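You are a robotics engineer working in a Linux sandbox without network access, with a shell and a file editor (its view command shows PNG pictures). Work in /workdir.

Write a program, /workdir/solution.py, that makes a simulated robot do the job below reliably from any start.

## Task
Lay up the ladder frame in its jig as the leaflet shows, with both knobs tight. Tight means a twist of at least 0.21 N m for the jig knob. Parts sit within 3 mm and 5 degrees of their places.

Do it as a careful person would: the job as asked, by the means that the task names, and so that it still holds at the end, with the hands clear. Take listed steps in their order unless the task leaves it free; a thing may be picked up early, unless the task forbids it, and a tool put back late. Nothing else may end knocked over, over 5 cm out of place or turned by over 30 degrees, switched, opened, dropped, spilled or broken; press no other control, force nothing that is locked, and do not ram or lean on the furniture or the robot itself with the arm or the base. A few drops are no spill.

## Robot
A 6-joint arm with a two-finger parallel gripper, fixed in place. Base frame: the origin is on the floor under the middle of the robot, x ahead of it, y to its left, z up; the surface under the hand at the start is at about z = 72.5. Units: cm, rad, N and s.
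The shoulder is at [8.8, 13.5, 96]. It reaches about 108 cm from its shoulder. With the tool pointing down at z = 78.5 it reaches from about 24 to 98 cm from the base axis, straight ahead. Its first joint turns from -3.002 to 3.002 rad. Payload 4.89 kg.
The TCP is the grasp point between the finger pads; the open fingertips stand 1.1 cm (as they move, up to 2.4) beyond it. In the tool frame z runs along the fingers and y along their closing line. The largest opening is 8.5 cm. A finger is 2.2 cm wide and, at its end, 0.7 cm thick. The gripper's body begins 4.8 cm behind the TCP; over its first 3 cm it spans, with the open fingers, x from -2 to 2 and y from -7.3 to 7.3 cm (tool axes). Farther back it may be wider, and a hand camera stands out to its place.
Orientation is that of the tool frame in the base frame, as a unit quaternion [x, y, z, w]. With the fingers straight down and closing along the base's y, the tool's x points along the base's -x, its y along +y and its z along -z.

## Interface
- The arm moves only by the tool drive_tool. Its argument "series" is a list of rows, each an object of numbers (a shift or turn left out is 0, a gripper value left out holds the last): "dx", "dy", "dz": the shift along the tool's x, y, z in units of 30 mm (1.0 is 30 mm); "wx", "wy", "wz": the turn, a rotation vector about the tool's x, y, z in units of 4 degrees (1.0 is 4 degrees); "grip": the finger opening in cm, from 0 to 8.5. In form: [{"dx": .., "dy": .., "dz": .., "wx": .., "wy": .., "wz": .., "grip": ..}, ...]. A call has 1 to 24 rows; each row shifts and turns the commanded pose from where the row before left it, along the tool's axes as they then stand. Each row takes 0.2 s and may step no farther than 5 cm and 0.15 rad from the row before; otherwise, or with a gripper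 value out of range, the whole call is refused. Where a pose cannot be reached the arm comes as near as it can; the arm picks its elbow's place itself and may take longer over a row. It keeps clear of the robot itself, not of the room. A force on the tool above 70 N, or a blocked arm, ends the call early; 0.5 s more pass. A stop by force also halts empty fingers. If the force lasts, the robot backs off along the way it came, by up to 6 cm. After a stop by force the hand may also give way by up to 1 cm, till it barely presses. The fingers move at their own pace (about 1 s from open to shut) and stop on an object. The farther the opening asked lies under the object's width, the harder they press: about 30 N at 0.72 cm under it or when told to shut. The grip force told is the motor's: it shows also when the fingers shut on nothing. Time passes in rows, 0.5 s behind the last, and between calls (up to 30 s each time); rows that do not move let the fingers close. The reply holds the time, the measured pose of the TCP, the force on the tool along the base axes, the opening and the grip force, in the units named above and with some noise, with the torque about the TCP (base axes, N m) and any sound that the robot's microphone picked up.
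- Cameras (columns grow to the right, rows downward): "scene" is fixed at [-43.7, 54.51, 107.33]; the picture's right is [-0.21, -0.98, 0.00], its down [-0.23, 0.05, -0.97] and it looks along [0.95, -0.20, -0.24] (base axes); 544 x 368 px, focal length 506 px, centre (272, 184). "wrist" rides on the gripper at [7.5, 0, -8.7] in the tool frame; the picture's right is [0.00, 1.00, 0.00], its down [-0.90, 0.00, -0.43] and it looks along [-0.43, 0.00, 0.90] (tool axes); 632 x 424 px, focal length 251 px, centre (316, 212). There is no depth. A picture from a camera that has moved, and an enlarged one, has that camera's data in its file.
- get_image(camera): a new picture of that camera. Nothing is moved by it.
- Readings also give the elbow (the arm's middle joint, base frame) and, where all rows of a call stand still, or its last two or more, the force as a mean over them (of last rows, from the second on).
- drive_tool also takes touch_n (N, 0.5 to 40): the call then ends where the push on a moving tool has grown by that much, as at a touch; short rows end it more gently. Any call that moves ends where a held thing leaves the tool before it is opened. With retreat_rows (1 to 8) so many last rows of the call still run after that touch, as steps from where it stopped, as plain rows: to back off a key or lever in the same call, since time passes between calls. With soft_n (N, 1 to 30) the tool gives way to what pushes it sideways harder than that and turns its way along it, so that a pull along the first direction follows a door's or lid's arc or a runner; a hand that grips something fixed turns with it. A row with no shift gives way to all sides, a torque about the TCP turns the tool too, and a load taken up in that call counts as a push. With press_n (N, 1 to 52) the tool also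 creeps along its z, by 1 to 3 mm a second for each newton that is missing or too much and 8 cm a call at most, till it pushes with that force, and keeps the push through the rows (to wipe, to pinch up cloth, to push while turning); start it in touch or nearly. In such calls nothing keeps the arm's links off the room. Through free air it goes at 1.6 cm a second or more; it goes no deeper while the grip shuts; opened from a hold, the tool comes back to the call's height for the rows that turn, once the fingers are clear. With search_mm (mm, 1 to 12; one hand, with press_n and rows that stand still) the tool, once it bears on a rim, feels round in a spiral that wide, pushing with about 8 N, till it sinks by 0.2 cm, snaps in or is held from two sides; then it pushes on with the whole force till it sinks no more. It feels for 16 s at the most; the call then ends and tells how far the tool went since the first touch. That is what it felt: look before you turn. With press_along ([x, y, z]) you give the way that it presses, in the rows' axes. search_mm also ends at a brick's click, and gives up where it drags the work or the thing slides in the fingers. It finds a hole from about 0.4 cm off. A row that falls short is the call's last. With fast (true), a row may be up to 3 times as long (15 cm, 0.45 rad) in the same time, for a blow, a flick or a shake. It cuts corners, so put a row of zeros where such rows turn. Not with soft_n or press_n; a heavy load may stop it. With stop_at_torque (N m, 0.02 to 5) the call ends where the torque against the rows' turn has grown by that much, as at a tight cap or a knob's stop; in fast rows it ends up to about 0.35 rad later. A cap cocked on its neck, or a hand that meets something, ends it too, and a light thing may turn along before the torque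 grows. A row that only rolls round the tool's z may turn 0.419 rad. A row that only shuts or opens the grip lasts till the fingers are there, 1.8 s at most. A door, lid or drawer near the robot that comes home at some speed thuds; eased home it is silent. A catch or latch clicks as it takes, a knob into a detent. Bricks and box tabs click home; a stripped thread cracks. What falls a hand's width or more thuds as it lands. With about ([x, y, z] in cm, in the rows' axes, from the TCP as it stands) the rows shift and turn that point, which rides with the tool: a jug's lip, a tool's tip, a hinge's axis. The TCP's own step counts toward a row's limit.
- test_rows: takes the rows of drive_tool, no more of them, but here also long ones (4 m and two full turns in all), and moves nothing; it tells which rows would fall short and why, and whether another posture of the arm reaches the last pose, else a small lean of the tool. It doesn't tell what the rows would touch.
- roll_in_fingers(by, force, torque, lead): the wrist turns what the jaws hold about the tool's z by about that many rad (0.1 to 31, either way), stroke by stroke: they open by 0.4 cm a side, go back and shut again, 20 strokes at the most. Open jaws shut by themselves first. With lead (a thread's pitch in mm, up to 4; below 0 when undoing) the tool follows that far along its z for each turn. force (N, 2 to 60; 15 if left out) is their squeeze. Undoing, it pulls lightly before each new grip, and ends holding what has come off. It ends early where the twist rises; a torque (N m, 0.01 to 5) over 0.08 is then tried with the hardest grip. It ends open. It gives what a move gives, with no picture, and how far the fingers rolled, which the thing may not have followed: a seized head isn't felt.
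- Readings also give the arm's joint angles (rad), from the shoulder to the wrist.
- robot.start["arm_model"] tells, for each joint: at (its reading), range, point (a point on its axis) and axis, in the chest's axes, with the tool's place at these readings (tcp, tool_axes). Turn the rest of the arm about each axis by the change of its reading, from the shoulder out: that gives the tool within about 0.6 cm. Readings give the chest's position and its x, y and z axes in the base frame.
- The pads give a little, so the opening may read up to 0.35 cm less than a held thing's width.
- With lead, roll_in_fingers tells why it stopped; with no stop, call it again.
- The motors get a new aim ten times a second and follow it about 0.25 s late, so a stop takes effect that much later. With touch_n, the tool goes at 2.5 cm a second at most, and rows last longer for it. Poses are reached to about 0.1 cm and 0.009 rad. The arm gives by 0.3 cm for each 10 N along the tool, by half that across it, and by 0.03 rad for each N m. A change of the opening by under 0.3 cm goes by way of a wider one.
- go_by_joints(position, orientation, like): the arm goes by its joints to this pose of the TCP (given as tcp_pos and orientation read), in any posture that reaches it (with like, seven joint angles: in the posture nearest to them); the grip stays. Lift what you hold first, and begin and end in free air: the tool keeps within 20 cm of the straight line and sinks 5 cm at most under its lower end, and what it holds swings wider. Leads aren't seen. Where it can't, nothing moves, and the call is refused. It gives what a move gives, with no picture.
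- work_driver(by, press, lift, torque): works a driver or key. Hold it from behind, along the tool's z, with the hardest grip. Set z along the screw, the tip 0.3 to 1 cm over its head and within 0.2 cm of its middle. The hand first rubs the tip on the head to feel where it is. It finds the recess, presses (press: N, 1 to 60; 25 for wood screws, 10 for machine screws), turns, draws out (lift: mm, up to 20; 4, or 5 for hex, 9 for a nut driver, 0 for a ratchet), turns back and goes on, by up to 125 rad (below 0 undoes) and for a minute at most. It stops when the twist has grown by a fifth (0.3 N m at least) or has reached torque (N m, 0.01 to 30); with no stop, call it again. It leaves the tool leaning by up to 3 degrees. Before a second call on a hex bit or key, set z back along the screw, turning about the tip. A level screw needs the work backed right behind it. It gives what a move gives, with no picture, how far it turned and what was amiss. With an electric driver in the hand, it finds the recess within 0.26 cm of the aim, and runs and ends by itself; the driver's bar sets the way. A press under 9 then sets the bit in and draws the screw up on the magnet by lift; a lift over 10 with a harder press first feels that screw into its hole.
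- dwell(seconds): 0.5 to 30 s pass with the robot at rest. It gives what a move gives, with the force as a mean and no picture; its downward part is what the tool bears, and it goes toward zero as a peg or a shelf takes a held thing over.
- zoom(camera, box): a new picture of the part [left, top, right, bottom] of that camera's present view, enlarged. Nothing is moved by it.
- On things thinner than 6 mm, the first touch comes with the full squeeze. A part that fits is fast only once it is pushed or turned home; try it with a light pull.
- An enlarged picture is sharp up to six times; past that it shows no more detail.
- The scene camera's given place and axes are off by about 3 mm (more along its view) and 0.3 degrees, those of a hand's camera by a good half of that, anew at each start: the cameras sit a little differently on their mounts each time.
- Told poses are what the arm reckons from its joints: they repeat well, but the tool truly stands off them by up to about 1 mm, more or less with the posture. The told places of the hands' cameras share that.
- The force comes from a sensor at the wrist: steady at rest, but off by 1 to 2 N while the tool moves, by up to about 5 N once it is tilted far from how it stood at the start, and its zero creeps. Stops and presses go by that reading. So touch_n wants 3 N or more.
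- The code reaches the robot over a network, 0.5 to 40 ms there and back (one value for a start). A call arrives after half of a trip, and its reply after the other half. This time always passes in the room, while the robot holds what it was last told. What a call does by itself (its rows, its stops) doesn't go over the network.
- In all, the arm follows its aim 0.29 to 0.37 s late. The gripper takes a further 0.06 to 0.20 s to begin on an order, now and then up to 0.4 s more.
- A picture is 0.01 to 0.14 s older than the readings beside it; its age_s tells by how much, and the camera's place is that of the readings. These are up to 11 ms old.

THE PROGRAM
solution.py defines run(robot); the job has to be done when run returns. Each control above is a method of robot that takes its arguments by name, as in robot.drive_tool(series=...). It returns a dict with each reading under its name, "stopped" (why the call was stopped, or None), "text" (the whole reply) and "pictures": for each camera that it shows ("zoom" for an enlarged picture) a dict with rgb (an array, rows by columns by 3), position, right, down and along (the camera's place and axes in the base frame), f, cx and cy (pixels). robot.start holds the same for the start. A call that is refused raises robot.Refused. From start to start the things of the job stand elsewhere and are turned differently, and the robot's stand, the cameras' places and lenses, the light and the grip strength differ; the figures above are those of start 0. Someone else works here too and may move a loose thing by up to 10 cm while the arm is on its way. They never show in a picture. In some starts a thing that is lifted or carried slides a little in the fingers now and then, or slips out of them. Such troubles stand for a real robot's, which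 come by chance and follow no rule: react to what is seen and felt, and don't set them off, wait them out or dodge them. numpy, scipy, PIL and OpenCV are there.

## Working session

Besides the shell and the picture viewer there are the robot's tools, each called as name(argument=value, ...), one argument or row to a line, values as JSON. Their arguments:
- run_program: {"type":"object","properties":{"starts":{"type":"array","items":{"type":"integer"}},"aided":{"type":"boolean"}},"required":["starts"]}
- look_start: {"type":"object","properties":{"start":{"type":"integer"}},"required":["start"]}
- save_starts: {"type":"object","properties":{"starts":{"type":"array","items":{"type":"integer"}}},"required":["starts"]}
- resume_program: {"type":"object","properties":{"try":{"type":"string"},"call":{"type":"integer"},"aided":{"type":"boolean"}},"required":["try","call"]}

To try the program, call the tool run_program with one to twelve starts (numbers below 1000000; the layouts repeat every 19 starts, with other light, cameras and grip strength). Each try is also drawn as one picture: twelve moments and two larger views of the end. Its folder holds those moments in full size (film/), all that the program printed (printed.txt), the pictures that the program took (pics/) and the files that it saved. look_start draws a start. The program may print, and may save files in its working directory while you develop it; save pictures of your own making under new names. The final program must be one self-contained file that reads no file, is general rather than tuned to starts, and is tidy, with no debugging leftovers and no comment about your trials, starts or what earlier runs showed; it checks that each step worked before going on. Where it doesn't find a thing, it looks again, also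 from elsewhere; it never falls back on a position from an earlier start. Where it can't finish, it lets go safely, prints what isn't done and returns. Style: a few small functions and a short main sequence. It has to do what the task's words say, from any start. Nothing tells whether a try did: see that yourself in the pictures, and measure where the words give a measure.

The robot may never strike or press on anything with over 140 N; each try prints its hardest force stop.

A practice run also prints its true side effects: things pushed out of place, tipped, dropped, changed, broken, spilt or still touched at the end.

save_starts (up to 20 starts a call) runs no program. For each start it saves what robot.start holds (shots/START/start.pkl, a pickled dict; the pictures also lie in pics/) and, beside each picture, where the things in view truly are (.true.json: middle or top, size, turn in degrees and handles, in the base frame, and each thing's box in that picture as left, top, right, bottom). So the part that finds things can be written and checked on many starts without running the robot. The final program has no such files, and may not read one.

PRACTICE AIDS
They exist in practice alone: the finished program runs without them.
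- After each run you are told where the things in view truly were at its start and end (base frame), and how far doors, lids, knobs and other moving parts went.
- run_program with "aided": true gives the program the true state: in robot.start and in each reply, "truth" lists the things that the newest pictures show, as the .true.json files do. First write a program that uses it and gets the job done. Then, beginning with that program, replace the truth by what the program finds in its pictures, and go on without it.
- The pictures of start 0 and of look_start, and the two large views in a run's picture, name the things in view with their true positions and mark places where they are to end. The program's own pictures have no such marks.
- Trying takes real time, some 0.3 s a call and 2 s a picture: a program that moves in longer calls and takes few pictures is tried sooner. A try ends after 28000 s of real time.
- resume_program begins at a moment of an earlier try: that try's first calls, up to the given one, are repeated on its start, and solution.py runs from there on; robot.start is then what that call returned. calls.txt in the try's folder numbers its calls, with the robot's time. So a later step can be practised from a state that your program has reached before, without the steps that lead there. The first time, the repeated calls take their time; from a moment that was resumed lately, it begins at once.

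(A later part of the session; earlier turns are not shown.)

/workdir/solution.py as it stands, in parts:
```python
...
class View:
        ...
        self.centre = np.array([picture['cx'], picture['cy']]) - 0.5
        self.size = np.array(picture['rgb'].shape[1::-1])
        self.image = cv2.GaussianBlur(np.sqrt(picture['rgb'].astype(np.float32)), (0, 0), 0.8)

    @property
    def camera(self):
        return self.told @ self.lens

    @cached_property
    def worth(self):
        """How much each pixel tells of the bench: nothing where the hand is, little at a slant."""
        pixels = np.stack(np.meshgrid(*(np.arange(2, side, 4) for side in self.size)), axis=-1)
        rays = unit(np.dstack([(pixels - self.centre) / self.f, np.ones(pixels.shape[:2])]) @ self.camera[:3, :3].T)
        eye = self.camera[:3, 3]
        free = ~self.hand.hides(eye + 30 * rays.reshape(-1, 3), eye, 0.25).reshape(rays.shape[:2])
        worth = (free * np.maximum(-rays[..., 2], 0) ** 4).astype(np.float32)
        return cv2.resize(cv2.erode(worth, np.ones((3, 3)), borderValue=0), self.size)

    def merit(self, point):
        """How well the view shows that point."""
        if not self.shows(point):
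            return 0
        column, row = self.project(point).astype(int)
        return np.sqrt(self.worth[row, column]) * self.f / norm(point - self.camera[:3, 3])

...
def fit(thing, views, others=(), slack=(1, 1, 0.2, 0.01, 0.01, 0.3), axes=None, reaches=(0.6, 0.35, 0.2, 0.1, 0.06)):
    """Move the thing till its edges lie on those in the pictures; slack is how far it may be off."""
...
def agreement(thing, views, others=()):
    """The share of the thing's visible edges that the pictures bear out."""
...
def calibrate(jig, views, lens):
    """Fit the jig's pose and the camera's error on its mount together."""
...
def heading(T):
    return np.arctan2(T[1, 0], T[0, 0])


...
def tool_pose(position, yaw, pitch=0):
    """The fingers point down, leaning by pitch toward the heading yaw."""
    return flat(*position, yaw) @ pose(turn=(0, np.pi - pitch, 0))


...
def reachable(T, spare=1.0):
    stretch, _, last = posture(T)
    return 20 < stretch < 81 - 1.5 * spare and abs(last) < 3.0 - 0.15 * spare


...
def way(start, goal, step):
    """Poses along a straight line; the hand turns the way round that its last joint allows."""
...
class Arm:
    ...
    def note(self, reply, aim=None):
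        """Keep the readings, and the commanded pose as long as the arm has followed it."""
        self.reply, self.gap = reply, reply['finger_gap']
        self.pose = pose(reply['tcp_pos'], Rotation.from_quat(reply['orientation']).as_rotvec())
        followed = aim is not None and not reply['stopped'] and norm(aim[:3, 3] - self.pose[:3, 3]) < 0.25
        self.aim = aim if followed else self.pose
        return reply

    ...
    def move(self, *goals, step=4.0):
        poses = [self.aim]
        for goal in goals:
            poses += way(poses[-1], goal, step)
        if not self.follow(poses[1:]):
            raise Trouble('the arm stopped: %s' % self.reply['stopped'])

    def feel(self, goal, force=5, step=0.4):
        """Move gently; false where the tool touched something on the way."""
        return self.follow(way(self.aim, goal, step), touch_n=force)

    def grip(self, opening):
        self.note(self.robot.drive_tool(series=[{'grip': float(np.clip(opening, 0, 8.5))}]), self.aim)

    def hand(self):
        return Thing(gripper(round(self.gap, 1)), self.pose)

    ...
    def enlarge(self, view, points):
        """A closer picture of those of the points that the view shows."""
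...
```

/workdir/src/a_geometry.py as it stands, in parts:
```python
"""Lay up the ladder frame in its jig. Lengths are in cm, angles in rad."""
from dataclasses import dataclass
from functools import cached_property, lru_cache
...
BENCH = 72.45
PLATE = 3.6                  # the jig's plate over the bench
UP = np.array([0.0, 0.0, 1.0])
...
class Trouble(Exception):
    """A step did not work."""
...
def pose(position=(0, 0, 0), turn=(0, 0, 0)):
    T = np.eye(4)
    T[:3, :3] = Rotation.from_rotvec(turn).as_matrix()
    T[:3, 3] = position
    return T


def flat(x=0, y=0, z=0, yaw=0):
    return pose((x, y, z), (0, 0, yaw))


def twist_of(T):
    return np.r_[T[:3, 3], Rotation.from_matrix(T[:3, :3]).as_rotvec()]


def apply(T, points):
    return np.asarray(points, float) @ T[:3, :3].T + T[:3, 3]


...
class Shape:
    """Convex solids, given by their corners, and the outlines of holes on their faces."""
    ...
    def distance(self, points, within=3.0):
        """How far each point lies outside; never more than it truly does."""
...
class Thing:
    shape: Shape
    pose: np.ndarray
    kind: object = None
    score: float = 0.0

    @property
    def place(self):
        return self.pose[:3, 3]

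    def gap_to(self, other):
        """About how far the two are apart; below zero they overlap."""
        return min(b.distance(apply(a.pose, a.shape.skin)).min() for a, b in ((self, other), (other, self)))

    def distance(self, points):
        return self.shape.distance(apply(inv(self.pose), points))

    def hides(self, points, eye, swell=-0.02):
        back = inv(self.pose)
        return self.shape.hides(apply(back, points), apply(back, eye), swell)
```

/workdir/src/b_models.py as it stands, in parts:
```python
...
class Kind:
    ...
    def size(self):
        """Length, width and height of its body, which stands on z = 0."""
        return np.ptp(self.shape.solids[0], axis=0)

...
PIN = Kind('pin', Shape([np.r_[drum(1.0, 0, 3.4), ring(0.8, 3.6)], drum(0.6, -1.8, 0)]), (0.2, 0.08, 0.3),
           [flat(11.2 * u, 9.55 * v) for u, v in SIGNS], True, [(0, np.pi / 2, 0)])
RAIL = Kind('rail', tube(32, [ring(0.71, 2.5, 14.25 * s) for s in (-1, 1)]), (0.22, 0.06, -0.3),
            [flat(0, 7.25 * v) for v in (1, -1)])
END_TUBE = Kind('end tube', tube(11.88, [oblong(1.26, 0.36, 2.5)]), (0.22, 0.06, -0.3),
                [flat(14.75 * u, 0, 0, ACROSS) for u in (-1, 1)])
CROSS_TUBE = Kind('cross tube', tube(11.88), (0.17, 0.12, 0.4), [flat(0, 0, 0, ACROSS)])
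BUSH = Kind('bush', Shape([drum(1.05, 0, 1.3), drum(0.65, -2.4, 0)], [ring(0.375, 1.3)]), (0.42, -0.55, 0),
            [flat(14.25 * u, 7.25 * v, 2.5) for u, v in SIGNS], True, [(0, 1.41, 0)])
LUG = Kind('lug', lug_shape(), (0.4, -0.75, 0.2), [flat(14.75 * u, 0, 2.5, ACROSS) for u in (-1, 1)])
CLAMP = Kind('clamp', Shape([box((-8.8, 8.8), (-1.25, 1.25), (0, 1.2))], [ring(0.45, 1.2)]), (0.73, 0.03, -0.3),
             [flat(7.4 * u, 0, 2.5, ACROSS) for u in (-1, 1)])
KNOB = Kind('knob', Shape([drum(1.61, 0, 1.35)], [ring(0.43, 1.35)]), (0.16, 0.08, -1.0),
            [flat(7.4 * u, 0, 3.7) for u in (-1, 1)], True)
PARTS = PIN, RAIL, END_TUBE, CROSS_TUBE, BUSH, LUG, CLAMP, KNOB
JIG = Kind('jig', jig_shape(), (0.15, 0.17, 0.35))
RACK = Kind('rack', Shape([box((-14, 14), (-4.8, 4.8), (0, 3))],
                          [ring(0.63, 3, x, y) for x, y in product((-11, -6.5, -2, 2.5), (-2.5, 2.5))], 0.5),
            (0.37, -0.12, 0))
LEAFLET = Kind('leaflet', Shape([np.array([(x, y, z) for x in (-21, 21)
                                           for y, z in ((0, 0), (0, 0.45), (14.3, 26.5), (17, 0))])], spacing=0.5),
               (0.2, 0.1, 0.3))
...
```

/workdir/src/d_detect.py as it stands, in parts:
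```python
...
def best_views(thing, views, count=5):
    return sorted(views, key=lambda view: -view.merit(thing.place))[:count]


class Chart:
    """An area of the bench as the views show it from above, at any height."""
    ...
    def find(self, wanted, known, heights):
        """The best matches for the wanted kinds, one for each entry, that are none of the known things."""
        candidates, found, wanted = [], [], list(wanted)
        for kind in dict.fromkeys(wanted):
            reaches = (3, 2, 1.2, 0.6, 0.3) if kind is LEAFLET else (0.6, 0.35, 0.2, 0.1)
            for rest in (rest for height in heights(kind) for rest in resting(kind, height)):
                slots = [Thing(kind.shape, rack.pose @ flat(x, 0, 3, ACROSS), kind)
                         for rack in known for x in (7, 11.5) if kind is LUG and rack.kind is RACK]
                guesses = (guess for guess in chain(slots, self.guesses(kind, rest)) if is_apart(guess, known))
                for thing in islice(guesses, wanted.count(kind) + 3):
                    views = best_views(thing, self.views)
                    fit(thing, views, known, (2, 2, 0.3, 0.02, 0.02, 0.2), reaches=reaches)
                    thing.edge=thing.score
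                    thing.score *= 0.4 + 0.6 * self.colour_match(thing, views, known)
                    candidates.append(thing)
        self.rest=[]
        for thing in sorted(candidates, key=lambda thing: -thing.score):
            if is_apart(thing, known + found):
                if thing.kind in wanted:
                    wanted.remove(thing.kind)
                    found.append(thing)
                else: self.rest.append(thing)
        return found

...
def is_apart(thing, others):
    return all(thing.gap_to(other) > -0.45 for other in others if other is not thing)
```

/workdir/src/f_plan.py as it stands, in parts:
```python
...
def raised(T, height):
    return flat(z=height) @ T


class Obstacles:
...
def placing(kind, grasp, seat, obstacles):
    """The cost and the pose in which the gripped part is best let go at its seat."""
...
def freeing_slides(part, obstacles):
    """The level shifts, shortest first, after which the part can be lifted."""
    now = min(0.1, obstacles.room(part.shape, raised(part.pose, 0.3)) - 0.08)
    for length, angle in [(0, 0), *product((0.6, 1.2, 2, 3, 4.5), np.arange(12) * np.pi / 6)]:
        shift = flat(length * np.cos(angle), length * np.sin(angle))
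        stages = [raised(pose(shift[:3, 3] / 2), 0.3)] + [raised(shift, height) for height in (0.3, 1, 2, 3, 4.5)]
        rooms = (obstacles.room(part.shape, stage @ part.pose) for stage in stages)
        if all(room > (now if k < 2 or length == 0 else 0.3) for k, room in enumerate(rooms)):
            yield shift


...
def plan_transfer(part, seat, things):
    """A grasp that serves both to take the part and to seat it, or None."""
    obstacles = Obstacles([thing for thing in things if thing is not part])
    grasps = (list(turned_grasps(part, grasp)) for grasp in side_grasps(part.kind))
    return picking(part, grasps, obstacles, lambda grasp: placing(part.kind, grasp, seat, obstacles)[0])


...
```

View /tmp/m.png

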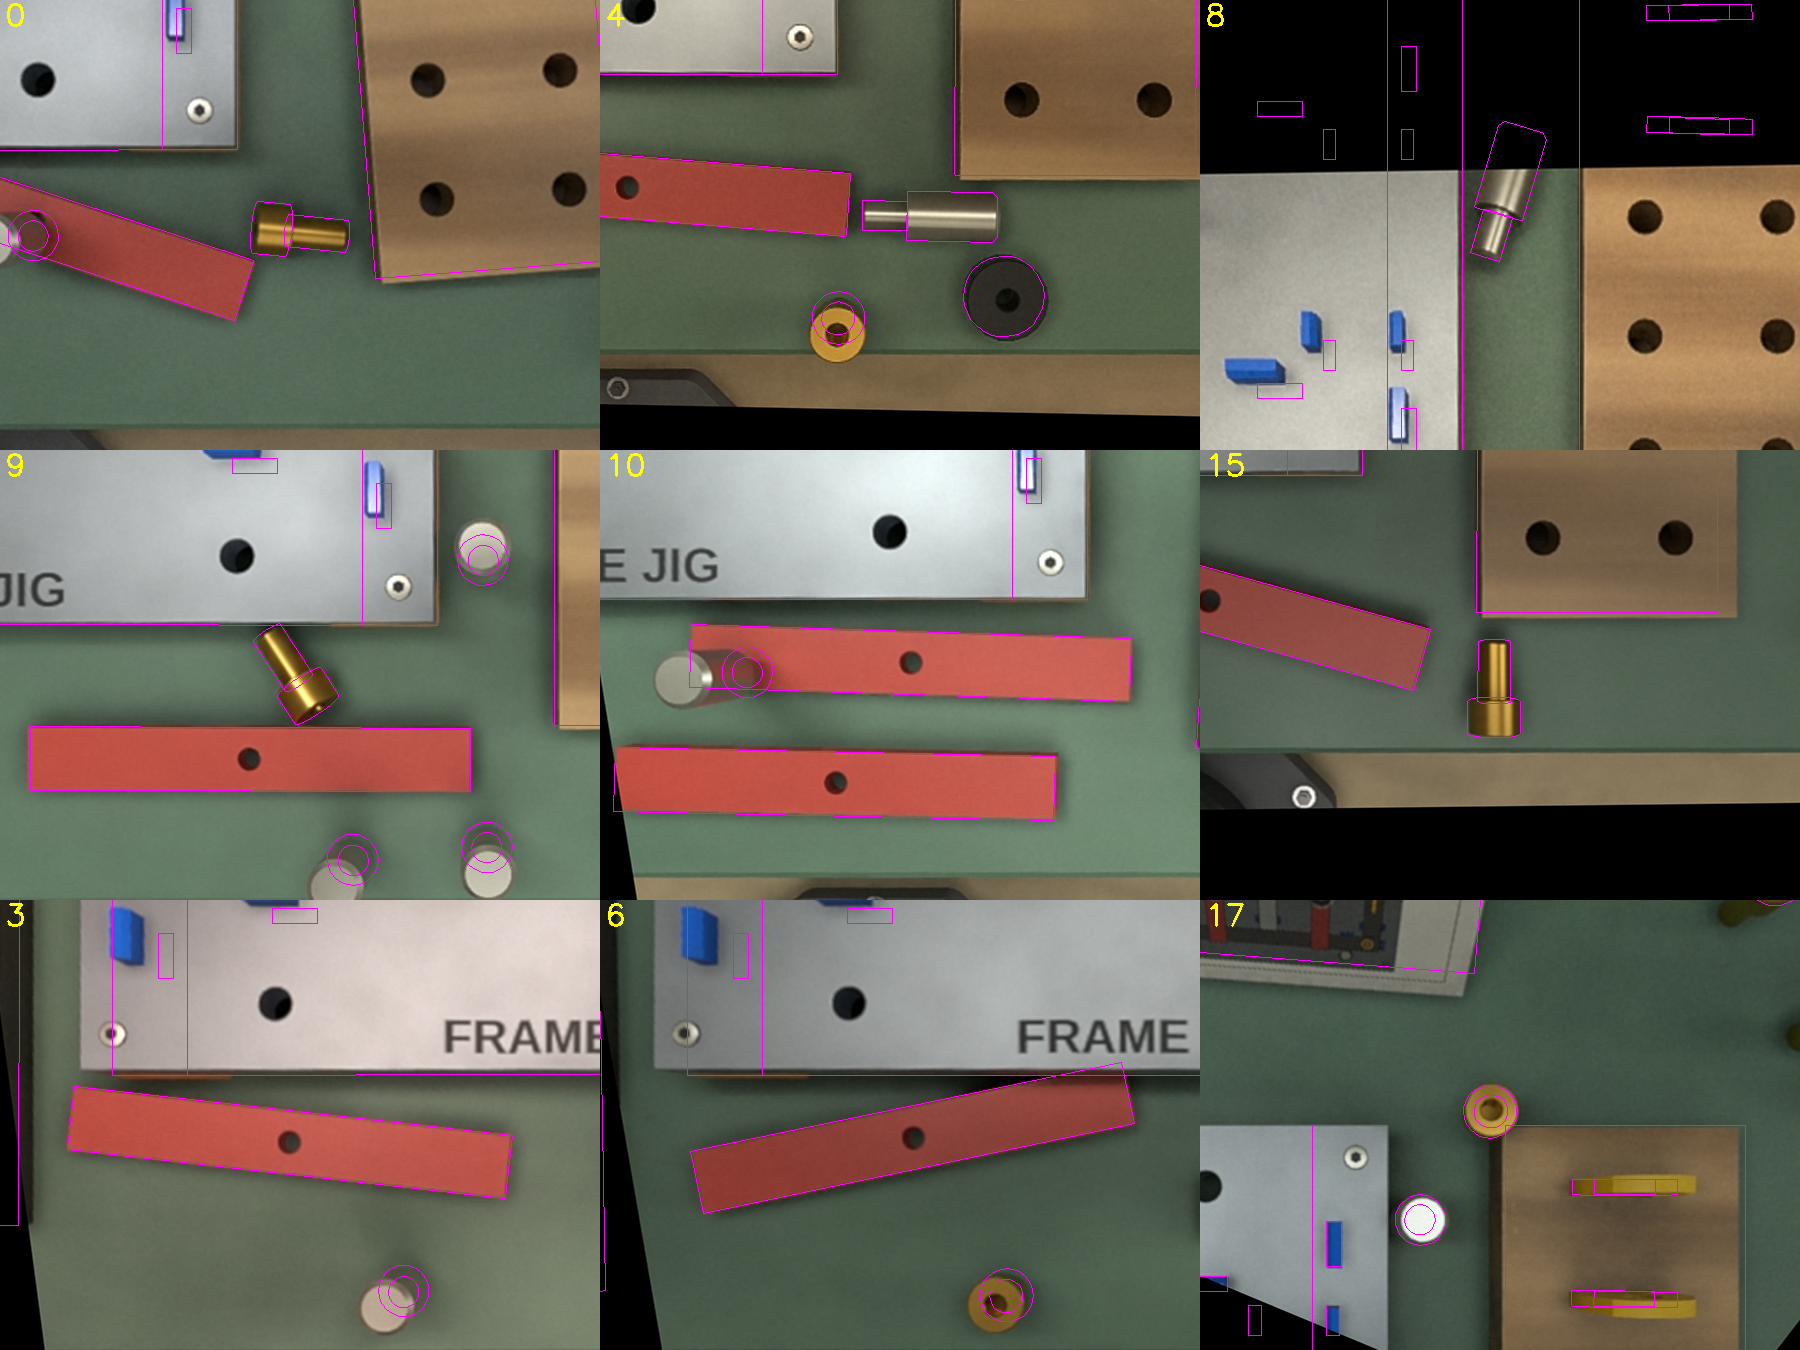

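```bash
cd /workdir && python - <<'EOF'
s=open('src/b_models.py').read()
s=s.replace('''    @property
    def size(self):''','''    @cached_property
    def body(self):
        """Its main solid, without what is sunk in a hole."""
        return Shape(self.shape.solids[:1])

    @property
    def size(self):''')
s=s.replace('''"""Length, width and height of its body, which stands on z = 0."""''','''"""Length, width and height of the body, which stands on z = 0."""''')
open('src/b_models.py','w').write(s)
s=open('src/f_plan.py').read()
s=s.replace("obstacles.room(part.shape, raised(part.pose, 0.3))","obstacles.room(body, raised(part.pose, 0.3))").replace("obstacles.room(part.shape, stage @ part.pose)","obstacles.room(body, stage @ part.pose)")
s=s.replace('''    now = min(0.1,''','''    body = part.kind.body if part.pose[2, 2] > 0.9 else part.shape
    now = min(0.1,''')
open('src/f_plan.py','w').write(s)
s=open('src/d_detect.py').read()
s=s.replace("                    thing.edge=thing.score\n","").replace("        self.rest=[]\n","")
s=s.replace('''            if is_apart(thing, known + found):
                if thing.kind in wanted:
                    wanted.remove(thing.kind)
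                    found.append(thing)
                else: self.rest.append(thing)
''','''            if thing.kind in wanted and thing.score > thing.kind.proof and is_apart(thing, known + found):
                wanted.remove(thing.kind)
                found.append(thing)
''')
open('src/d_detect.py','w').write(s)
s=open('src/b_models.py').read()
s=s.replace('''    @cached_property
    def body''','''    @property
    def proof(self):
        """The score from which a match counts."""
        return 0.44 if self in (PIN, BUSH) else 0.6

    @cached_property
    def body''')
open('src/b_models.py','w').write(s)
EOF
cat > src/g_cell.py <<'EOF'


# ---------------------------------------------------------------- getting about and looking

STOCK = [LEAFLET, RACK] + [kind for kind in PARTS for _ in kind.seats]
SURVEY = [(-20, -12), (-44, -12), (-46, 4), (-42, 17), (-21, 14), (0, 12), (20, 16), (40, 17), (42, 2), (42, -13),
          (21, -13), (21, 1), (0, -15)]


class Cell:
    """The arm, and what is known of the things around it."""

    def __init__(self, robot):
        self.arm = Arm(robot)
        self.jig = self.held = self.grip = None      # grip: the held part's pose in the tool frame
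        self.things, self.seated = [], []

    def others(self, *parts):
        return [thing for thing in self.things if thing not in (*parts, self.held)]

    def loose(self, kind=None):
        return [thing for thing in self.others(*self.seated) if thing.kind in PARTS and kind in (None, thing.kind)]

    def missing(self):
        return list((Counter(STOCK) - Counter(thing.kind for thing in self.things)).elements())

    def room(self, obstacles, T):
        room = obstacles.room(self.arm.hand().shape, T, 2)
        return room if self.held is None else min(room, obstacles.room(self.held.shape, T @ self.grip, 2))

    def travel(self, goal):
        """Go up, across and down to the goal, clear of all that is known."""
        start, obstacles = self.arm.aim, Obstacles(self.others())
        for height, detour in product((18, 26, 34), (False, True)):
            over = [raised(T, max(0, BENCH + height - T[2, 3])) for T in (start, goal)]
            if detour and self.jig is not None:
                over.insert(1, over[1].copy())
                over[1][:2, 3] = apply(self.jig.pose, (0, -8, 0))[:2]
            poses = [T for a, b in zip(over, over[1:]) for T in way(a, b, 3)]
            if all(reachable(T, 0) and self.room(obstacles, T) > 1.5 for T in poses):
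                return self.arm.move(*over, goal, step=4.5 if self.held is None else 3.5)
        raise Trouble('no free way for the arm')

    def look(self, point, distance=35, turn=0):
        """A picture of that place from above, with the hand turned so far from the arm's heading; or none."""
        obstacles = Obstacles(self.others())
        for pitch in np.arange(-0.2, 0.9, 0.05):
            T = tool_pose((0, 0, 0), np.arctan2(point[1], point[0]) + turn, pitch)
            T[:3, 3] = point - apply(T, (7.5 - 0.24 * distance, 0, 0.97 * distance - 8.7))
            if reachable(T) and self.room(obstacles, T) > 1.9:
                self.travel(T)
                return [self.arm.view()]
        return []

    def find_jig(self):
        """Find the jig and set the camera right by it. Its frame has y away from the robot."""
        self.arm.grip(8.5)
        self.arm.move(raised(self.arm.aim, max(0, BENCH + 38 - self.arm.aim[2, 3])))
        ahead, views = np.arctan2(*self.arm.pose[1::-1, 3]), []
        for bearing in ahead + np.array([0, 0.6, -0.6, 1.2, -1.2]):
            self.arm.move(flat(yaw=bearing) @ tool_pose((50, 0, BENCH + 45), 0, -0.15))
            views.append(self.arm.view())
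            chart = Chart(views, flat(yaw=bearing) @ flat(55, 0, BENCH), (110, 130), [])
            for jig in chart.find([JIG], [], lambda kind: [0]):
                yaw = heading(jig.pose) + np.pi * (jig.pose[:2, 1] @ jig.place[:2] < 0)
                jig.pose = flat(*jig.place[:2], BENCH + PLATE, yaw)
                near = [view for u, v, turn in ((0, -3, 0), (-8, 0, -1.4), (8, 0, 1.4))
                        for view in self.look(apply(jig.pose, (u, v, 0)), 32, turn)]
                calibrate(jig, near, self.arm.lens)
                if jig.score > 0.7:
                    self.jig, self.things = jig, [jig]
                    return near
        raise Trouble('the jig is not to be seen')

    def survey(self, turn=0):
        return [view for u, v in SURVEY for view in self.look(apply(self.jig.pose, (u, v, -PLATE)), 36, turn)]

    def take_stock(self, views, middle=None, anywhere=False):
        """Forget the loose parts that the views belie, and find what is missing: on the bench or about a point."""
        for part in self.loose():
            shown = [view for view in best_views(part, views) if view.merit(part.place) > 3]
            if len(shown) > 1 and agreement(part, shown, self.things) < part.kind.proof:
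                self.things.remove(part)
        frame, size = (self.jig.pose @ flat(-2, 8, -PLATE), (132, 76)) if middle is None else (
            flat(*middle[:2], BENCH, heading(self.jig.pose)), (64, 64))

        def heights(kind):
            if anywhere and kind in PARTS:
                return 0, 1.2, 3, PLATE, PLATE + 2.5
            return {LUG: [0.6], PIN: [0, 1.2]}.get(kind, [0])

        for group in (LEAFLET, RACK), (RAIL, CLAMP, CROSS_TUBE, END_TUBE), (LUG, KNOB, BUSH, PIN):
            wanted = [kind for kind in self.missing() if kind in group]
            if wanted:
                screens = [thing for thing in self.things if thing.kind not in PARTS]
                self.things += map(settled, Chart(views, frame, size, screens).find(wanted, self.things, heights))

    def search(self, point):
        """Look for what is missing: first about that point, then all over the bench."""
        self.arm.grip(8.5)
        views = [view for u, v in ((-7, -5), (7, -5), (0, 6))
                 for view in self.look(np.r_[point[:2], BENCH] + self.jig.pose[:3, :2] @ (u, v), 34)]
        for anywhere in (False, True):
            self.take_stock(views, point, anywhere)
            if not self.missing():
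                return
        self.take_stock(views + self.survey(0.5), None, True)


def settled(thing):
    """What was measured to lie about on the bench does lie on it."""
    height = apply(thing.pose, thing.shape.corners)[:, 2].min() - BENCH
    if abs(height) < 0.3:
        thing.pose = raised(thing.pose, -height)
    return thing
EOF
sed -i 's/^from dataclasses import dataclass/from collections import Counter\nfrom dataclasses import dataclass/' src/a_geometry.py
cat > src/h_job.py <<'EOF'


# ---------------------------------------------------------------- handling the parts

def log(cell, *words):  # DEV
    print('%4.0f' % cell.arm.reply['time_s'], *[np.round(w, 2) if isinstance(w, (float, np.ndarray)) else w for w in words], flush=True)  # DEV


def close_views(cell, *things):
    """The whole picture, and an enlarged one of these things."""
    view = cell.arm.view()
    return [view] + cell.arm.enlarge(view, np.vstack([apply(thing.pose, thing.shape.cloud) for thing in things]))


def stand_off(cell, part, T):
    """The pose, back from a grasp, from which the camera sees all of the part."""
    length = part.kind.size[0]
    back = T @ flat(0.15 * length * (length > 5), 0, -6.5 - 0.6 * length - part.kind.size[2] / 2)
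    return back if reachable(back, 0.3) else raised(T, 12)


def confirm(cell, part, grasp):
    """Look at the part from before its grasp; false if it is not where it was."""
    cell.travel(stand_off(cell, part, part.pose @ grasp.tool))
    views = close_views(cell, part)
    seen = fit(replace(part), views, cell.others(part), (0.6, 0.6, 0.05, 0.01, 0.01, 0.15))
    log(cell, 'seen', part.kind.name, seen.score, twist_of(inv(part.pose) @ seen.pose))  # DEV
    if seen.score < part.kind.proof:
        return False
    if part.kind.round and part.pose[2, 2] > 0.9:
        seen.pose = seen.pose @ flat(yaw=heading(part.pose) - heading(seen.pose))
    part.pose = seen.pose
    return True


def pick(cell, part, grasp):
    arm = cell.arm
    arm.grip(max(grasp.opening, 4.5))
    if not confirm(cell, part, grasp):
        cell.things.remove(part)
        cell.search(part.place)
        raise Trouble('the %s was not where it had been' % part.kind.name)
    T = part.pose @ grasp.tool
    arm.grip(grasp.opening)
    arm.move(raised(T, 4.5), step=2.5)
    if not arm.feel(T, 7):
        log(cell, 'touch', twist_of(inv(T) @ arm.pose))  # DEV
        if norm(arm.pose[:3, 3] - T[:3, 3]) > 0.3:
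            arm.move(raised(arm.aim, 6))
            raise Trouble('the fingers met something by the %s' % part.kind.name)
    arm.grip(0)
    log(cell, 'grip', arm.gap, arm.reply['grasp_force'], twist_of(inv(T) @ arm.pose), arm.reply['force'])  # DEV
    if not -0.45 < arm.gap - grasp.width < 0.2:
        arm.grip(grasp.opening)
        arm.move(raised(arm.aim, 6))
        raise Trouble('the fingers did not get the %s' % part.kind.name)
    cell.held, cell.grip = part, inv(grasp.tool)
    if grasp.slide[:2, 3].any():
        arm.feel(raised(grasp.slide @ arm.aim, 0.2), 15)
    arm.move(raised(arm.aim, 3.5), step=0.7)


def entry(kind):
    """How high over its seat the part may first touch something."""
    return {RAIL: 3.7, END_TUBE: 2.6, CROSS_TUBE: 2.6, CLAMP: 2.7, KNOB: 1.5}.get(kind, kind.stem)


def sight(cell, goal):
    """Measure the held part and its seat in the same pictures; gives the pose of the tool that seats it."""
    arm, part = cell.arm, cell.held
    part.pose = arm.pose @ cell.grip
    views = close_views(cell, part, Thing(part.shape, goal))
    fit(part, views, cell.others(), (0.4, 0.06, 0.3, 0.02, 0.15, 0.02), arm.pose)
    old = cell.grip  # DEV
    cell.grip = inv(arm.pose) @ part.pose
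    hosts = [thing for thing in cell.seated if part.kind in (BUSH, LUG) and thing.kind in (RAIL, END_TUBE)]
    host = min(hosts, key=lambda thing: thing.distance(goal[None, :3, 3])[0], default=cell.jig)
    seen = fit(replace(host), views, cell.others(host) + [part], (0.2, 0.2, 0.05, 0.002, 0.002, 0.004),
               reaches=(0.3, 0.15, 0.08, 0.05))
    log(cell, 'sight', part.score, twist_of(cell.grip @ inv(old)), 'host', seen.score, (seen.pose @ inv(host.pose) @ goal)[:3, 3] - goal[:3, 3], arm.gap, arm.reply['force'])  # DEV
    goal = seen.pose @ inv(host.pose) @ goal
    if part.kind.round:
        goal = goal @ flat(yaw=heading(inv(goal) @ part.pose))
    return goal @ inv(cell.grip)


def insert(cell, T):
    """Lower the held part into its seat, feeling for the way in if it lands on a rim."""
    arm, kind = cell.arm, cell.held.kind
    arm.move(raised(T, entry(kind) + 0.35), step=0.5)
    log(cell, 'over', twist_of(inv(raised(T, entry(kind) + 0.35)) @ arm.pose))  # DEV
    arm.feel(raised(T, -0.3), 6, 0.3)
    log(cell, 'down', arm.pose[:3, 3] - T[:3, 3], arm.reply['force'], arm.reply['moment'])  # DEV
    if arm.pose[2, 3] - T[2, 3] > 0.3 and kind is not KNOB:
        arm.note(arm.robot.drive_tool(series=[{}] * 3, press_n=12, search_mm=3, press_along=(-UP @ arm.pose[:3, :3]).tolist()))
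        log(cell, 'searched', arm.pose[:3, 3] - T[:3, 3], arm.reply['force'], arm.reply['text'].split('\n')[-1])  # DEV
    return arm.pose[2, 3] - T[2, 3] < 0.3


def tighten(cell):
    arm = cell.arm
    for _ in range(6):
        arm.note(arm.robot.roll_in_fingers(by=31, force=15, torque=0.3, lead=1.25))
        log(cell, 'rolled', (inv(cell.jig.pose) @ arm.pose)[:3, 3], arm.gap, arm.reply['stopped'], arm.reply['moment'], arm.reply['text'].split('chest axes')[-1][55:])  # DEV
        if arm.reply['stopped']:
            break


def install(cell, kind, seat):
    arm = cell.arm
    for part in cell.loose(kind):
        grasp = plan_transfer(part, seat, cell.things)
        if grasp:
            break
    else:
        raise Trouble('no grasp for a %s' % kind.name)
    pick(cell, part, grasp)
    goal = placing(kind, grasp, seat, Obstacles(cell.others()))[1]
    cell.travel(raised(goal @ grasp.tool, entry(kind) + 1.2))
    T = sight(cell, goal)
    arm.move(raised(T, entry(kind) + 0.6), step=0.5)
    T = sight(cell, goal)
    done = insert(cell, T)
    if kind is KNOB:
        tighten(cell)
    arm.grip(grasp.width + 0.9)
    part.pose, cell.held = (arm.pose @ cell.grip if not done else goal), None
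    arm.move(raised(arm.aim, 4), step=1)
    arm.grip(4.5)
    cell.travel(stand_off(cell, part, T))
    fit(part, close_views(cell, part), cell.others(), (0.3, 0.3, 0.3, 0.02, 0.02, 0.05))
    log(cell, 'PLACED', kind.name, done, part.score, twist_of(inv(goal) @ part.pose))  # DEV
    cell.seated.append(part)


def run(robot):
    np.set_printoptions(suppress=True, linewidth=200)  # DEV
    cell = Cell(robot)
    views = cell.find_jig() + cell.survey()
    calibrate(cell.jig, views, cell.arm.lens)
    cell.take_stock(views)
    log(cell, 'missing', [k.name for k in cell.missing()], twist_of(cell.jig.pose), twist_of(cell.arm.lens))  # DEV
    for kind in PARTS:
        for seat in kind.seats:
            install(cell, kind, cell.jig.pose @ seat)
EOF
sed -i 's/^from dataclasses import dataclass/from dataclasses import dataclass, replace/' src/a_geometry.py
cat > dev/make.sh <<'EOF'
#!/bin/sh
# dev build keeps the DEV lines; "final" strips them
cd /workdir
if [ "$1" = final ]; then cat src/[a-y]_*.py | grep -v '# DEV$' | cat -s | python -c "
import sys,re
s=sys.stdin.read(); s=re.sub(r'\n\n(?=(def |class |@|# ---))',r'\n\n\n',s); s=re.sub(r'(# -{20,}.*)\n\n\n',r'\1\n\n',s); sys.stdout.write(s)" > solution.py
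else cat src/[a-y]_*.py > solution.py; fi
python -c "import ast;ast.parse(open('solution.py').read())" && wc -l solution.py
EOF
chmod +x dev/make.sh; dev/make.sh
```

```text
1047 solution.py
```

run_program(
  starts=[1],
)

```text
start 1: the program crashed; ended at 523 s after 378 calls; force stops 0; side effects: none; picture: runs/012_start1/film.png
truly, at the start (base frame, cm): jig pin middle [82.7, 13.5, 75.2], turned -9.0 degrees; flanged bush middle [76.7, 37.1, 74.3], turned 23.0 degrees; jig pin middle [46.9, 16.9, 76.4], turned -4.0 degrees; flanged bush middle [52.7, 17.5, 74.3], turned -62.0 degrees; jig pin middle [45.4, 12.6, 75.2], turned 75.0 degrees; flanged bush middle [74.4, 17.2, 74.3], turned 133.0 degrees; jig pin middle [61.3, 0.9, 75.2], turned -34.0 degrees; flanged bush middle [89.2, 28.4, 74.3], turned 19.0 degrees; side rail middle [29.7, 55.9, 73.7], turned 45.0 degrees; slotted end tube middle [9.8, 63.3, 73.7], turned 34.0 degrees; lifting lug middle [71.1, 24.4, 76.2], turned -45.0 degrees; bridge clamp middle [28.5, 36.3, 73.1], turned -39.0 degrees; side rail middle [27.8, 63.6, 73.7], turned 52.0 degrees; slotted end tube middle [25.2, 84.3, 73.7], turned -129.0 degrees; lifting lug middle [74.2, 27.6, 76.2], turned -45.0 degrees; bridge clamp middle [42.4, 21.6, 73.1], turned -44.0 degrees
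truly, at the end (base frame, cm): jig pin middle [48.9, 26.0, 77.0], turned 6.0 degrees; flanged bush middle [42.7, 55.8, 78.1], turned 143.0 degrees; jig pin middle [46.6, 55.3, 77.0], turned 11.0 degrees; flanged bush middle [63.0, 35.7, 78.1], turned 84.0 degrees; jig pin middle [62.4, 39.5, 77.0], turned 105.0 degrees; flanged bush middle [32.5, 45.5, 78.1], turned -47.0 degrees; jig pin middle [33.0, 41.8, 77.0], turned 23.0 degrees; flanged bush middle [52.7, 25.4, 78.1], turned 20.0 degrees; side rail middle [42.6, 35.4, 77.3], turned -45.0 degrees; slotted end tube middle [37.2, 51.0, 77.3], turned 45.0 degrees; lifting lug middle [37.2, 51.0, 79.3], turned 45.0 degrees; bridge clamp middle [28.5, 36.3, 73.1], turned -39.0 degrees; side rail middle [52.9, 45.8, 77.3], turned -45.0 degrees; slotted end tube middle [58.1, 30.2, 77.3], turned -135.0 degrees; lifting lug middle [75.9, 27.5, 76.2], turned -46.0 degrees; bridge clamp middle [42.4, 21.6, 73.1], turned -44.0 degrees
ne
 412 PLACED bush True 0.89 [-0.02  0.07 -0.08 -0.    0.    0.  ]
 417 seen bush 0.83 [ 0.    0.01 -0.01  0.   -0.    0.01]
 424 grip 2.07 43.6 [ 0.07 -0.    0.06  0.    0.   -0.  ] [0.5, 0.6, -0.1]
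 430 sight 0.75 [-0.11 -0.03  0.04 -0.   -0.   -0.  ] host 0.87 [ 0.04  0.08 -0.01] 2.07 [0.2, 0.0, -0.8]
 431 sight 0.76 [0.01 0.02 0.02 0.   0.   0.  ] host 0.87 [ 0.04  0.09 -0.01] 2.07 [0.4, 0.1, -1.2]
 432 over [ 0.05  0.02  0.01 -0.    0.   -0.  ]
 434 down [-0.03  0.01  2.28] [0.6, 0.4, 0.4] [-0.03, 0.04, 0.01]
 439 searched [ 0.03 -0.09 -0.  ] [0.4, 0.0, -0.1] stopped in row 3: it sank and bears again, or is held from two sides; the commanded pose is now the measured one
 444 PLACED bush True 0.84 [ 0.05  0.02 -0.1  -0.   -0.   -0.  ]
 450 seen bush 0.85 [-0.01  0.05 -0.01  0.   -0.    0.01]
 456 grip 1.95 43.7 [-0.03  0.04 -0.07  0.   -0.   -0.  ] [0.0, 0.1, -0.3]
 464 sight 0.77 [ 0.12  0.    0.14 -0.01 -0.02 -0.  ] host 0.9 [ 0.05 -0.01 -0.02] 1.95 [0.2, 0.2, -1.1]
 465 sight 0.75 [-0.02  0.    0.04 -0.   -0.   -0.  ] host 0.89 [ 0.06 -0.   -0.02] 1.95 [0.1, 0.2, -0.4]
 466 over [-0.05  0.05 -0.    0.   -0.    0.  ]
 469 down [0.02 0.05 0.07] [0.4, 0.1, -0.1] [0.03, 0.02, 0.02]
 475 PLACED bush True 0.87 [ 0.05 -0.05 -0.03 -0.   -0.    0.  ]
 482 seen lug 0.77 [ 0.01  0.03  0.    0.    0.   -0.  ]
 490 grip 0.59 43.1 [-0.01  0.02  0.1   0.01  0.   -0.  ] [0.3, 0.5, -0.8]
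 499 sight 0.87 [ 0.07  0.03 -0.15  0.01  0.    0.01] host 0.85 [-0.09 -0.05 -0.01] 0.59 [-0.4, 0.0, -1.1]
 500 sight 0.87 [ 0.03 -0.01 -0.05 -0.    0.   -0.  ] host 0.85 [-0.08 -0.06 -0.  ] 0.59 [-0.1, 0.1, -1.0]
 501 over [-0.03 -0.04  0.03  0.    0.   -0.  ]
 504 down [-0.   -0.01  0.04] [-0.5, -0.1, 0.2] [0.0, -0.03, 0.0]
 509 PLACED lug True 0.81 [-0.11  0.    0.06  0.   -0.    0.  ]
 514 seen lug 0.21 [-0.03 -0.33  0.    0.   -0.   -0.03]
Traceback (most recent call last):
  File "solution.py", line 1047, in run
    install(cell, kind, cell.jig.pose @ seat)
    ~~~~~~~^^^^^^^^^^^^^^^^^^^^^^^^^^^^^^^^^^
  File "solution.py", line 1019, in install
    pick(cell, part, grasp)
    ~~~~^^^^^^^^^^^^^^^^^^^
  File "solution.py", line 944, in pick
    raise Trouble('the %s was not where it had been' % part.kind.name)
<run_path>.Trouble: the lug was not where it had been
```

```bash
cd /workdir && cut -c1-190 runs/012_start1/printed.txt | head -90
```

```text
  45 missing [] [47.65 40.6  76.04 -0.    0.   -0.79] [-0.18  0.01 -0.3   0.    0.   -0.  ]
  60 seen pin 0.72 [0.   0.02 0.   0.01 0.   0.03]
  67 grip 1.99 43.7 [ 0.04 -0.04 -0.05  0.   -0.    0.  ] [0.1, 0.0, 0.1]
  74 sight 0.75 [-0.02  0.03  0.05 -0.01 -0.    0.  ] host 0.8 [ 0.01  0.01 -0.01] 1.99 [-0.1, -0.1, -1.3]
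  76 sight 0.77 [-0.01 -0.01 -0.01 -0.    0.   -0.  ] host 0.79 [ 0.02  0.01 -0.02] 1.99 [-0.1, -0.2, -1.0]
  76 over [ 0.05  0.05 -0.09  0.   -0.   -0.  ]
  79 down [-0.04  0.06  0.05] [0.1, 0.1, 0.0] [0.01, -0.01, 0.0]
  85 PLACED pin True 0.87 [-0.01  0.01  0.02  0.   -0.   -0.  ]
  89 seen pin 0.82 [ 0.02  0.03  0.01  0.   -0.   -0.02]
  96 grip 1.95 43.9 [ 0.05 -0.04 -0.02  0.    0.   -0.  ] [0.3, -0.2, -0.2]
 102 sight 0.73 [-0.05 -0.    0.01 -0.01 -0.02 -0.  ] host 0.84 [ 0.03  0.   -0.02] 1.95 [0.1, 0.0, -1.4]
 103 sight 0.72 [ 0.03  0.01 -0.02 -0.    0.   -0.  ] host 0.79 [ 0.03 -0.   -0.02] 1.95 [-0.2, 0.0, -0.9]
 104 over [ 0.03 -0.08  0.07 -0.   -0.   -0.  ]
 107 down [ 0.02 -0.04  0.06] [-0.2, 0.8, 0.8] [0.04, 0.01, 0.01]
 112 PLACED pin True 0.72 [ 0.04 -0.05  0.02 -0.   -0.   -0.  ]
 118 seen pin 0.7 [0.01 0.   0.   0.   0.   0.  ]
 125 grip 1.95 44.1 [ 0.03 -0.18 -0.24  0.    0.    0.  ] [0.3, 0.3, 0.4]
 131 sight 0.71 [-0.05 -0.01  0.26 -0.   -0.01 -0.  ] host 0.82 [ 0.04  0.02 -0.02] 1.95 [-0.1, 0.3, -1.2]
 132 sight 0.73 [-0.   -0.01 -0.01 -0.    0.    0.  ] host 0.81 [0.02 0.03 0.  ] 1.95 [0.0, 0.2, -0.8]
 133 over [ 0.03  0.04  0.06  0.   -0.    0.  ]
 135 down [-0.02  0.02  0.02] [-0.1, -0.3, 0.1] [0.05, -0.01, 0.01]
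 141 PLACED pin True 0.88 [-0.02 -0.01  0.05  0.   -0.    0.  ]
 144 seen pin 0.8 [ 0.    0.02  0.    0.01  0.   -0.02]
 151 grip 1.95 43.6 [ 0.06 -0.03 -0.04 -0.    0.01  0.  ] [0.4, 0.1, -0.2]
 157 sight 0.67 [-0.06 -0.01  0.04 -0.01 -0.01 -0.  ] host 0.84 [ 0.01  0.03 -0.  ] 1.95 [0.0, 0.1, -1.4]
 158 sight 0.7 [ 0.01 -0.02 -0.03 -0.    0.   -0.  ] host 0.85 [0.01 0.   0.02] 1.95 [0.0, -0.1, -1.3]
 159 over [ 0.07  0.    0.01 -0.01  0.   -0.  ]
 162 down [-0.03 -0.02  0.04] [0.7, 0.3, 0.4] [-0.01, 0.02, 0.01]
 168 PLACED pin True 0.63 [-0.02 -0.    0.04  0.    0.   -0.  ]
 172 seen rail 0.91 [ 0.01 -0.01 -0.03 -0.    0.   -0.  ]
 181 grip 2.5 44.4 [ 0.09 -0.02 -0.13  0.    0.01 -0.  ] [0.1, 0.4, -0.4]
 188 sight 0.92 [ 0.03 -0.09  0.17 -0.01 -0.01  0.  ] host 0.85 [-0.    0.    0.02] 2.5 [0.1, 0.1, -5.0]
 189 sight 0.92 [-0.03  0.01  0.04  0.    0.01  0.  ] host 0.85 [ 0.01 -0.    0.01] 2.5 [0.1, -0.4, -4.9]
 190 over [-0.06  0.01  0.02  0.01  0.01  0.  ]
 194 down [-0.02  0.02  0.69] [0.5, 1.1, -4.8] [0.08, -0.02, -0.08]
 199 searched [-0.02  0.16 -0.11] [0.0, -0.1, -2.3] stopped in row 3: it sank and bears again, or is held from two sides; the commanded pose is now the measured one
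 206 PLACED rail True 0.92 [-0.    0.09  0.15 -0.    0.01 -0.  ]
 210 seen rail 0.9 [-0.01 -0.02 -0.03 -0.   -0.   -0.  ]
 219 grip 2.5 43.7 [-0.21  0.05 -0.08  0.    0.01  0.  ] [-0.1, -0.1, -0.4]
 225 sight 0.92 [-0.   -0.06  0.13 -0.01  0.   -0.  ] host 0.8 [0.04 0.05 0.01] 2.5 [0.2, -0.1, -5.1]
 226 sight 0.92 [-0.01 -0.02  0.05 -0.    0.   -0.  ] host 0.8 [0.04 0.03 0.01] 2.5 [-0.2, 0.0, -4.6]
 227 over [-0.    0.07 -0.02 -0.    0.    0.  ]
 231 down [ 0.09 -0.08  0.43] [1.4, -4.1, -2.0] [0.15, 0.25, 0.26]
 234 searched [ 0.01 -0.1  -0.15] [0.3, 0.5, -2.8] stopped in row 3: it sank and bears again, or is held from two sides; the commanded pose is now the measured one
 240 PLACED rail True 0.91 [ 0.07 -0.05  0.17 -0.    0.02 -0.  ]
 244 seen end tube 0.89 [ 0.06 -0.01 -0.02  0.    0.   -0.  ]
 252 grip 2.5 44.0 [ 0.08  0.05 -0.04  0.   -0.   -0.  ] [-0.5, -0.4, 0.9]
 258 sight 0.88 [-0.1   0.03  0.19  0.01 -0.01 -0.  ] host 0.81 [ 0.06 -0.03 -0.05] 2.5 [-0.2, -0.1, -2.3]
 259 sight 0.87 [-0.01  0.01 -0.01  0.   -0.    0.  ] host 0.82 [ 0.04  0.01 -0.03] 2.5 [0.3, 0.1, -1.8]
 260 over [ 0.08  0.1  -0.07  0.   -0.01  0.  ]
 262 down [-0.13  0.03  2.27] [-0.3, 0.0, -2.1] [-0.01, -0.01, -0.01]
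 275 searched [ 0.1   0.1  -0.12] [0.5, 0.4, 0.6] stopped in row 3: it sank and bears again, or is held from two sides; the commanded pose is now the measured one
 281 PLACED end tube True 0.87 [ 0.16 -0.04  0.03  0.   -0.01  0.  ]
 285 seen end tube 0.82 [ 0.07  0.01 -0.02 -0.    0.   -0.  ]
 292 grip 2.54 43.4 [ 0.05 -0.03  0.04 -0.    0.   -0.  ] [-0.3, 0.1, -0.4]
 300 sight 0.9 [-0.08  0.04  0.16  0.01 -0.01 -0.  ] host 0.81 [-0.    0.04 -0.03] 2.54 [0.2, 0.0, -2.4]
 301 sight 0.89 [-0.   -0.   -0.06  0.   -0.01  0.  ] host 0.81 [0.01 0.04 0.  ] 2.54 [0.4, 0.2, -2.2]
 302 over [ 0.07  0.01 -0.07  0.01  0.01  0.  ]
 304 down [-0.03 -0.08  2.31] [0.0, 0.4, -2.2] [-0.06, 0.03, -0.01]
 310 searched [ 0.02  0.02 -0.1 ] [0.5, 0.0, -0.9] stopped in row 3: it sank and bears again, or is held from two sides; the commanded pose is now the measured one
 315 PLACED end tube True 0.83 [ 0.09  0.03  0.07  0.   -0.02 -0.01]
 320 seen cross tube 0.9 [ 0.02 -0.   -0.04  0.    0.   -0.  ]
 327 grip 2.5 43.9 [ 0.    0.02 -0.1   0.   -0.   -0.  ] [0.2, 0.1, -0.2]
 334 sight 0.92 [ 0.04  0.03  0.2   0.   -0.01  0.  ] host 0.76 [-0.01  0.01  0.06] 2.5 [0.1, -0.1, -2.2]
 335 sight 0.92 [-0.   -0.02  0.03 -0.    0.   -0.  ] host 0.78 [ 0.01 -0.    0.06] 2.5 [0.1, 0.1, -2.4]
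 336 over [-0.08  0.01 -0.05  0.    0.    0.  ]
 339 down [-0.01  0.04 -0.18] [0.3, 0.6, 1.1] [0.05, -0.15, 0.02]
 345 PLACED cross tube True 0.91 [ 0.04  0.02 -0.2   0.   -0.01  0.  ]
 351 seen bush 0.86 [-0.    0.01 -0.01  0.   -0.01 -0.  ]
 358 grip 2.11 43.9 [ 0.04 -0.05 -0.05  0.01 -0.    0.01] [-0.2, 0.1, -0.4]
 367 sight 0.78 [-0.06  0.01  0.09 -0.03 -0.02 -0.  ] host 0.86 [ 0.09 -0.13 -0.02] 2.11 [0.4, -0.1, -1.0]
 368 sight 0.8 [-0.02  0.01  0.   -0.01  0.   -0.  ] host 0.85 [ 0.03 -0.13 -0.02] 2.11 [0.1, -0.1, -1.1]
 369 over [-0.07 -0.09 -0.08 -0.01  0.   -0.  ]
 372 down [0.02 0.09 0.11] [0.4, 0.3, -0.1] [-0.03, 0.04, 0.01]
 378 PLACED bush True 0.88 [-0.03 -0.02 -0.11 -0.    0.   -0.  ]
 384 seen bush 0.81 [ 0.01 -0.02 -0.01  0.01 -0.01 -0.03]
 391 grip 2.07 44.0 [ 0.13 -0.07 -0.16 -0.   -0.   -0.  ] [0.3, 0.4, -0.2]
 398 sight 0.73 [-0.22  0.07  0.17 -0.   -0.01 -0.  ] host 0.86 [ 0.08 -0.08 -0.03] 2.07 [0.4, -0.2, -1.4]
 399 sight 0.74 [-0.01 -0.04  0.03  0.    0.    0.  ] host 0.85 [ 0.09 -0.09 -0.02] 2.07 [0.3, 0.4, -1.1]
 400 over [-0.04  0.07 -0.06  0.01  0.   -0.  ]
 402 down [-0.07 -0.05  2.38] [0.3, 0.2, 0.1] [0.0, 0.03, 0.02]
 406 searched [-0.1   0.09  0.06] [1.0, 0.2, 0.9] stopped in row 3: it sank and bears again, or is held from two sides; the commanded pose is now the measured one
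 412 PLACED bush True 0.89 [-0.02  0.07 -0.08 -0.    0.    0.  ]
 417 seen bush 0.83 [ 0.    0.01 -0.01  0.   -0.    0.01]
 424 grip 2.07 43.6 [ 0.07 -0.    0.06  0.    0.   -0.  ] [0.5, 0.6, -0.1]
 430 sight 0.75 [-0.11 -0.03  0.04 -0.   -0.   -0.  ] host 0.87 [ 0.04  0.08 -0.01] 2.07 [0.2, 0.0, -0.8]
 431 sight 0.76 [0.01 0.02 0.02 0.   0.   0.  ] host 0.87 [ 0.04  0.09 -0.01] 2.07 [0.4, 0.1, -1.2]
 432 over [ 0.05  0.02  0.01 -0.    0.   -0.  ]
 434 down [-0.03  0.01  2.28] [0.6, 0.4, 0.4] [-0.03, 0.04, 0.01]
 439 searched [ 0.03 -0.09 -0.  ] [0.4, 0.0, -0.1] stopped in row 3: it sank and bears again, or is held from two sides; the commanded pose is now the measured one
```

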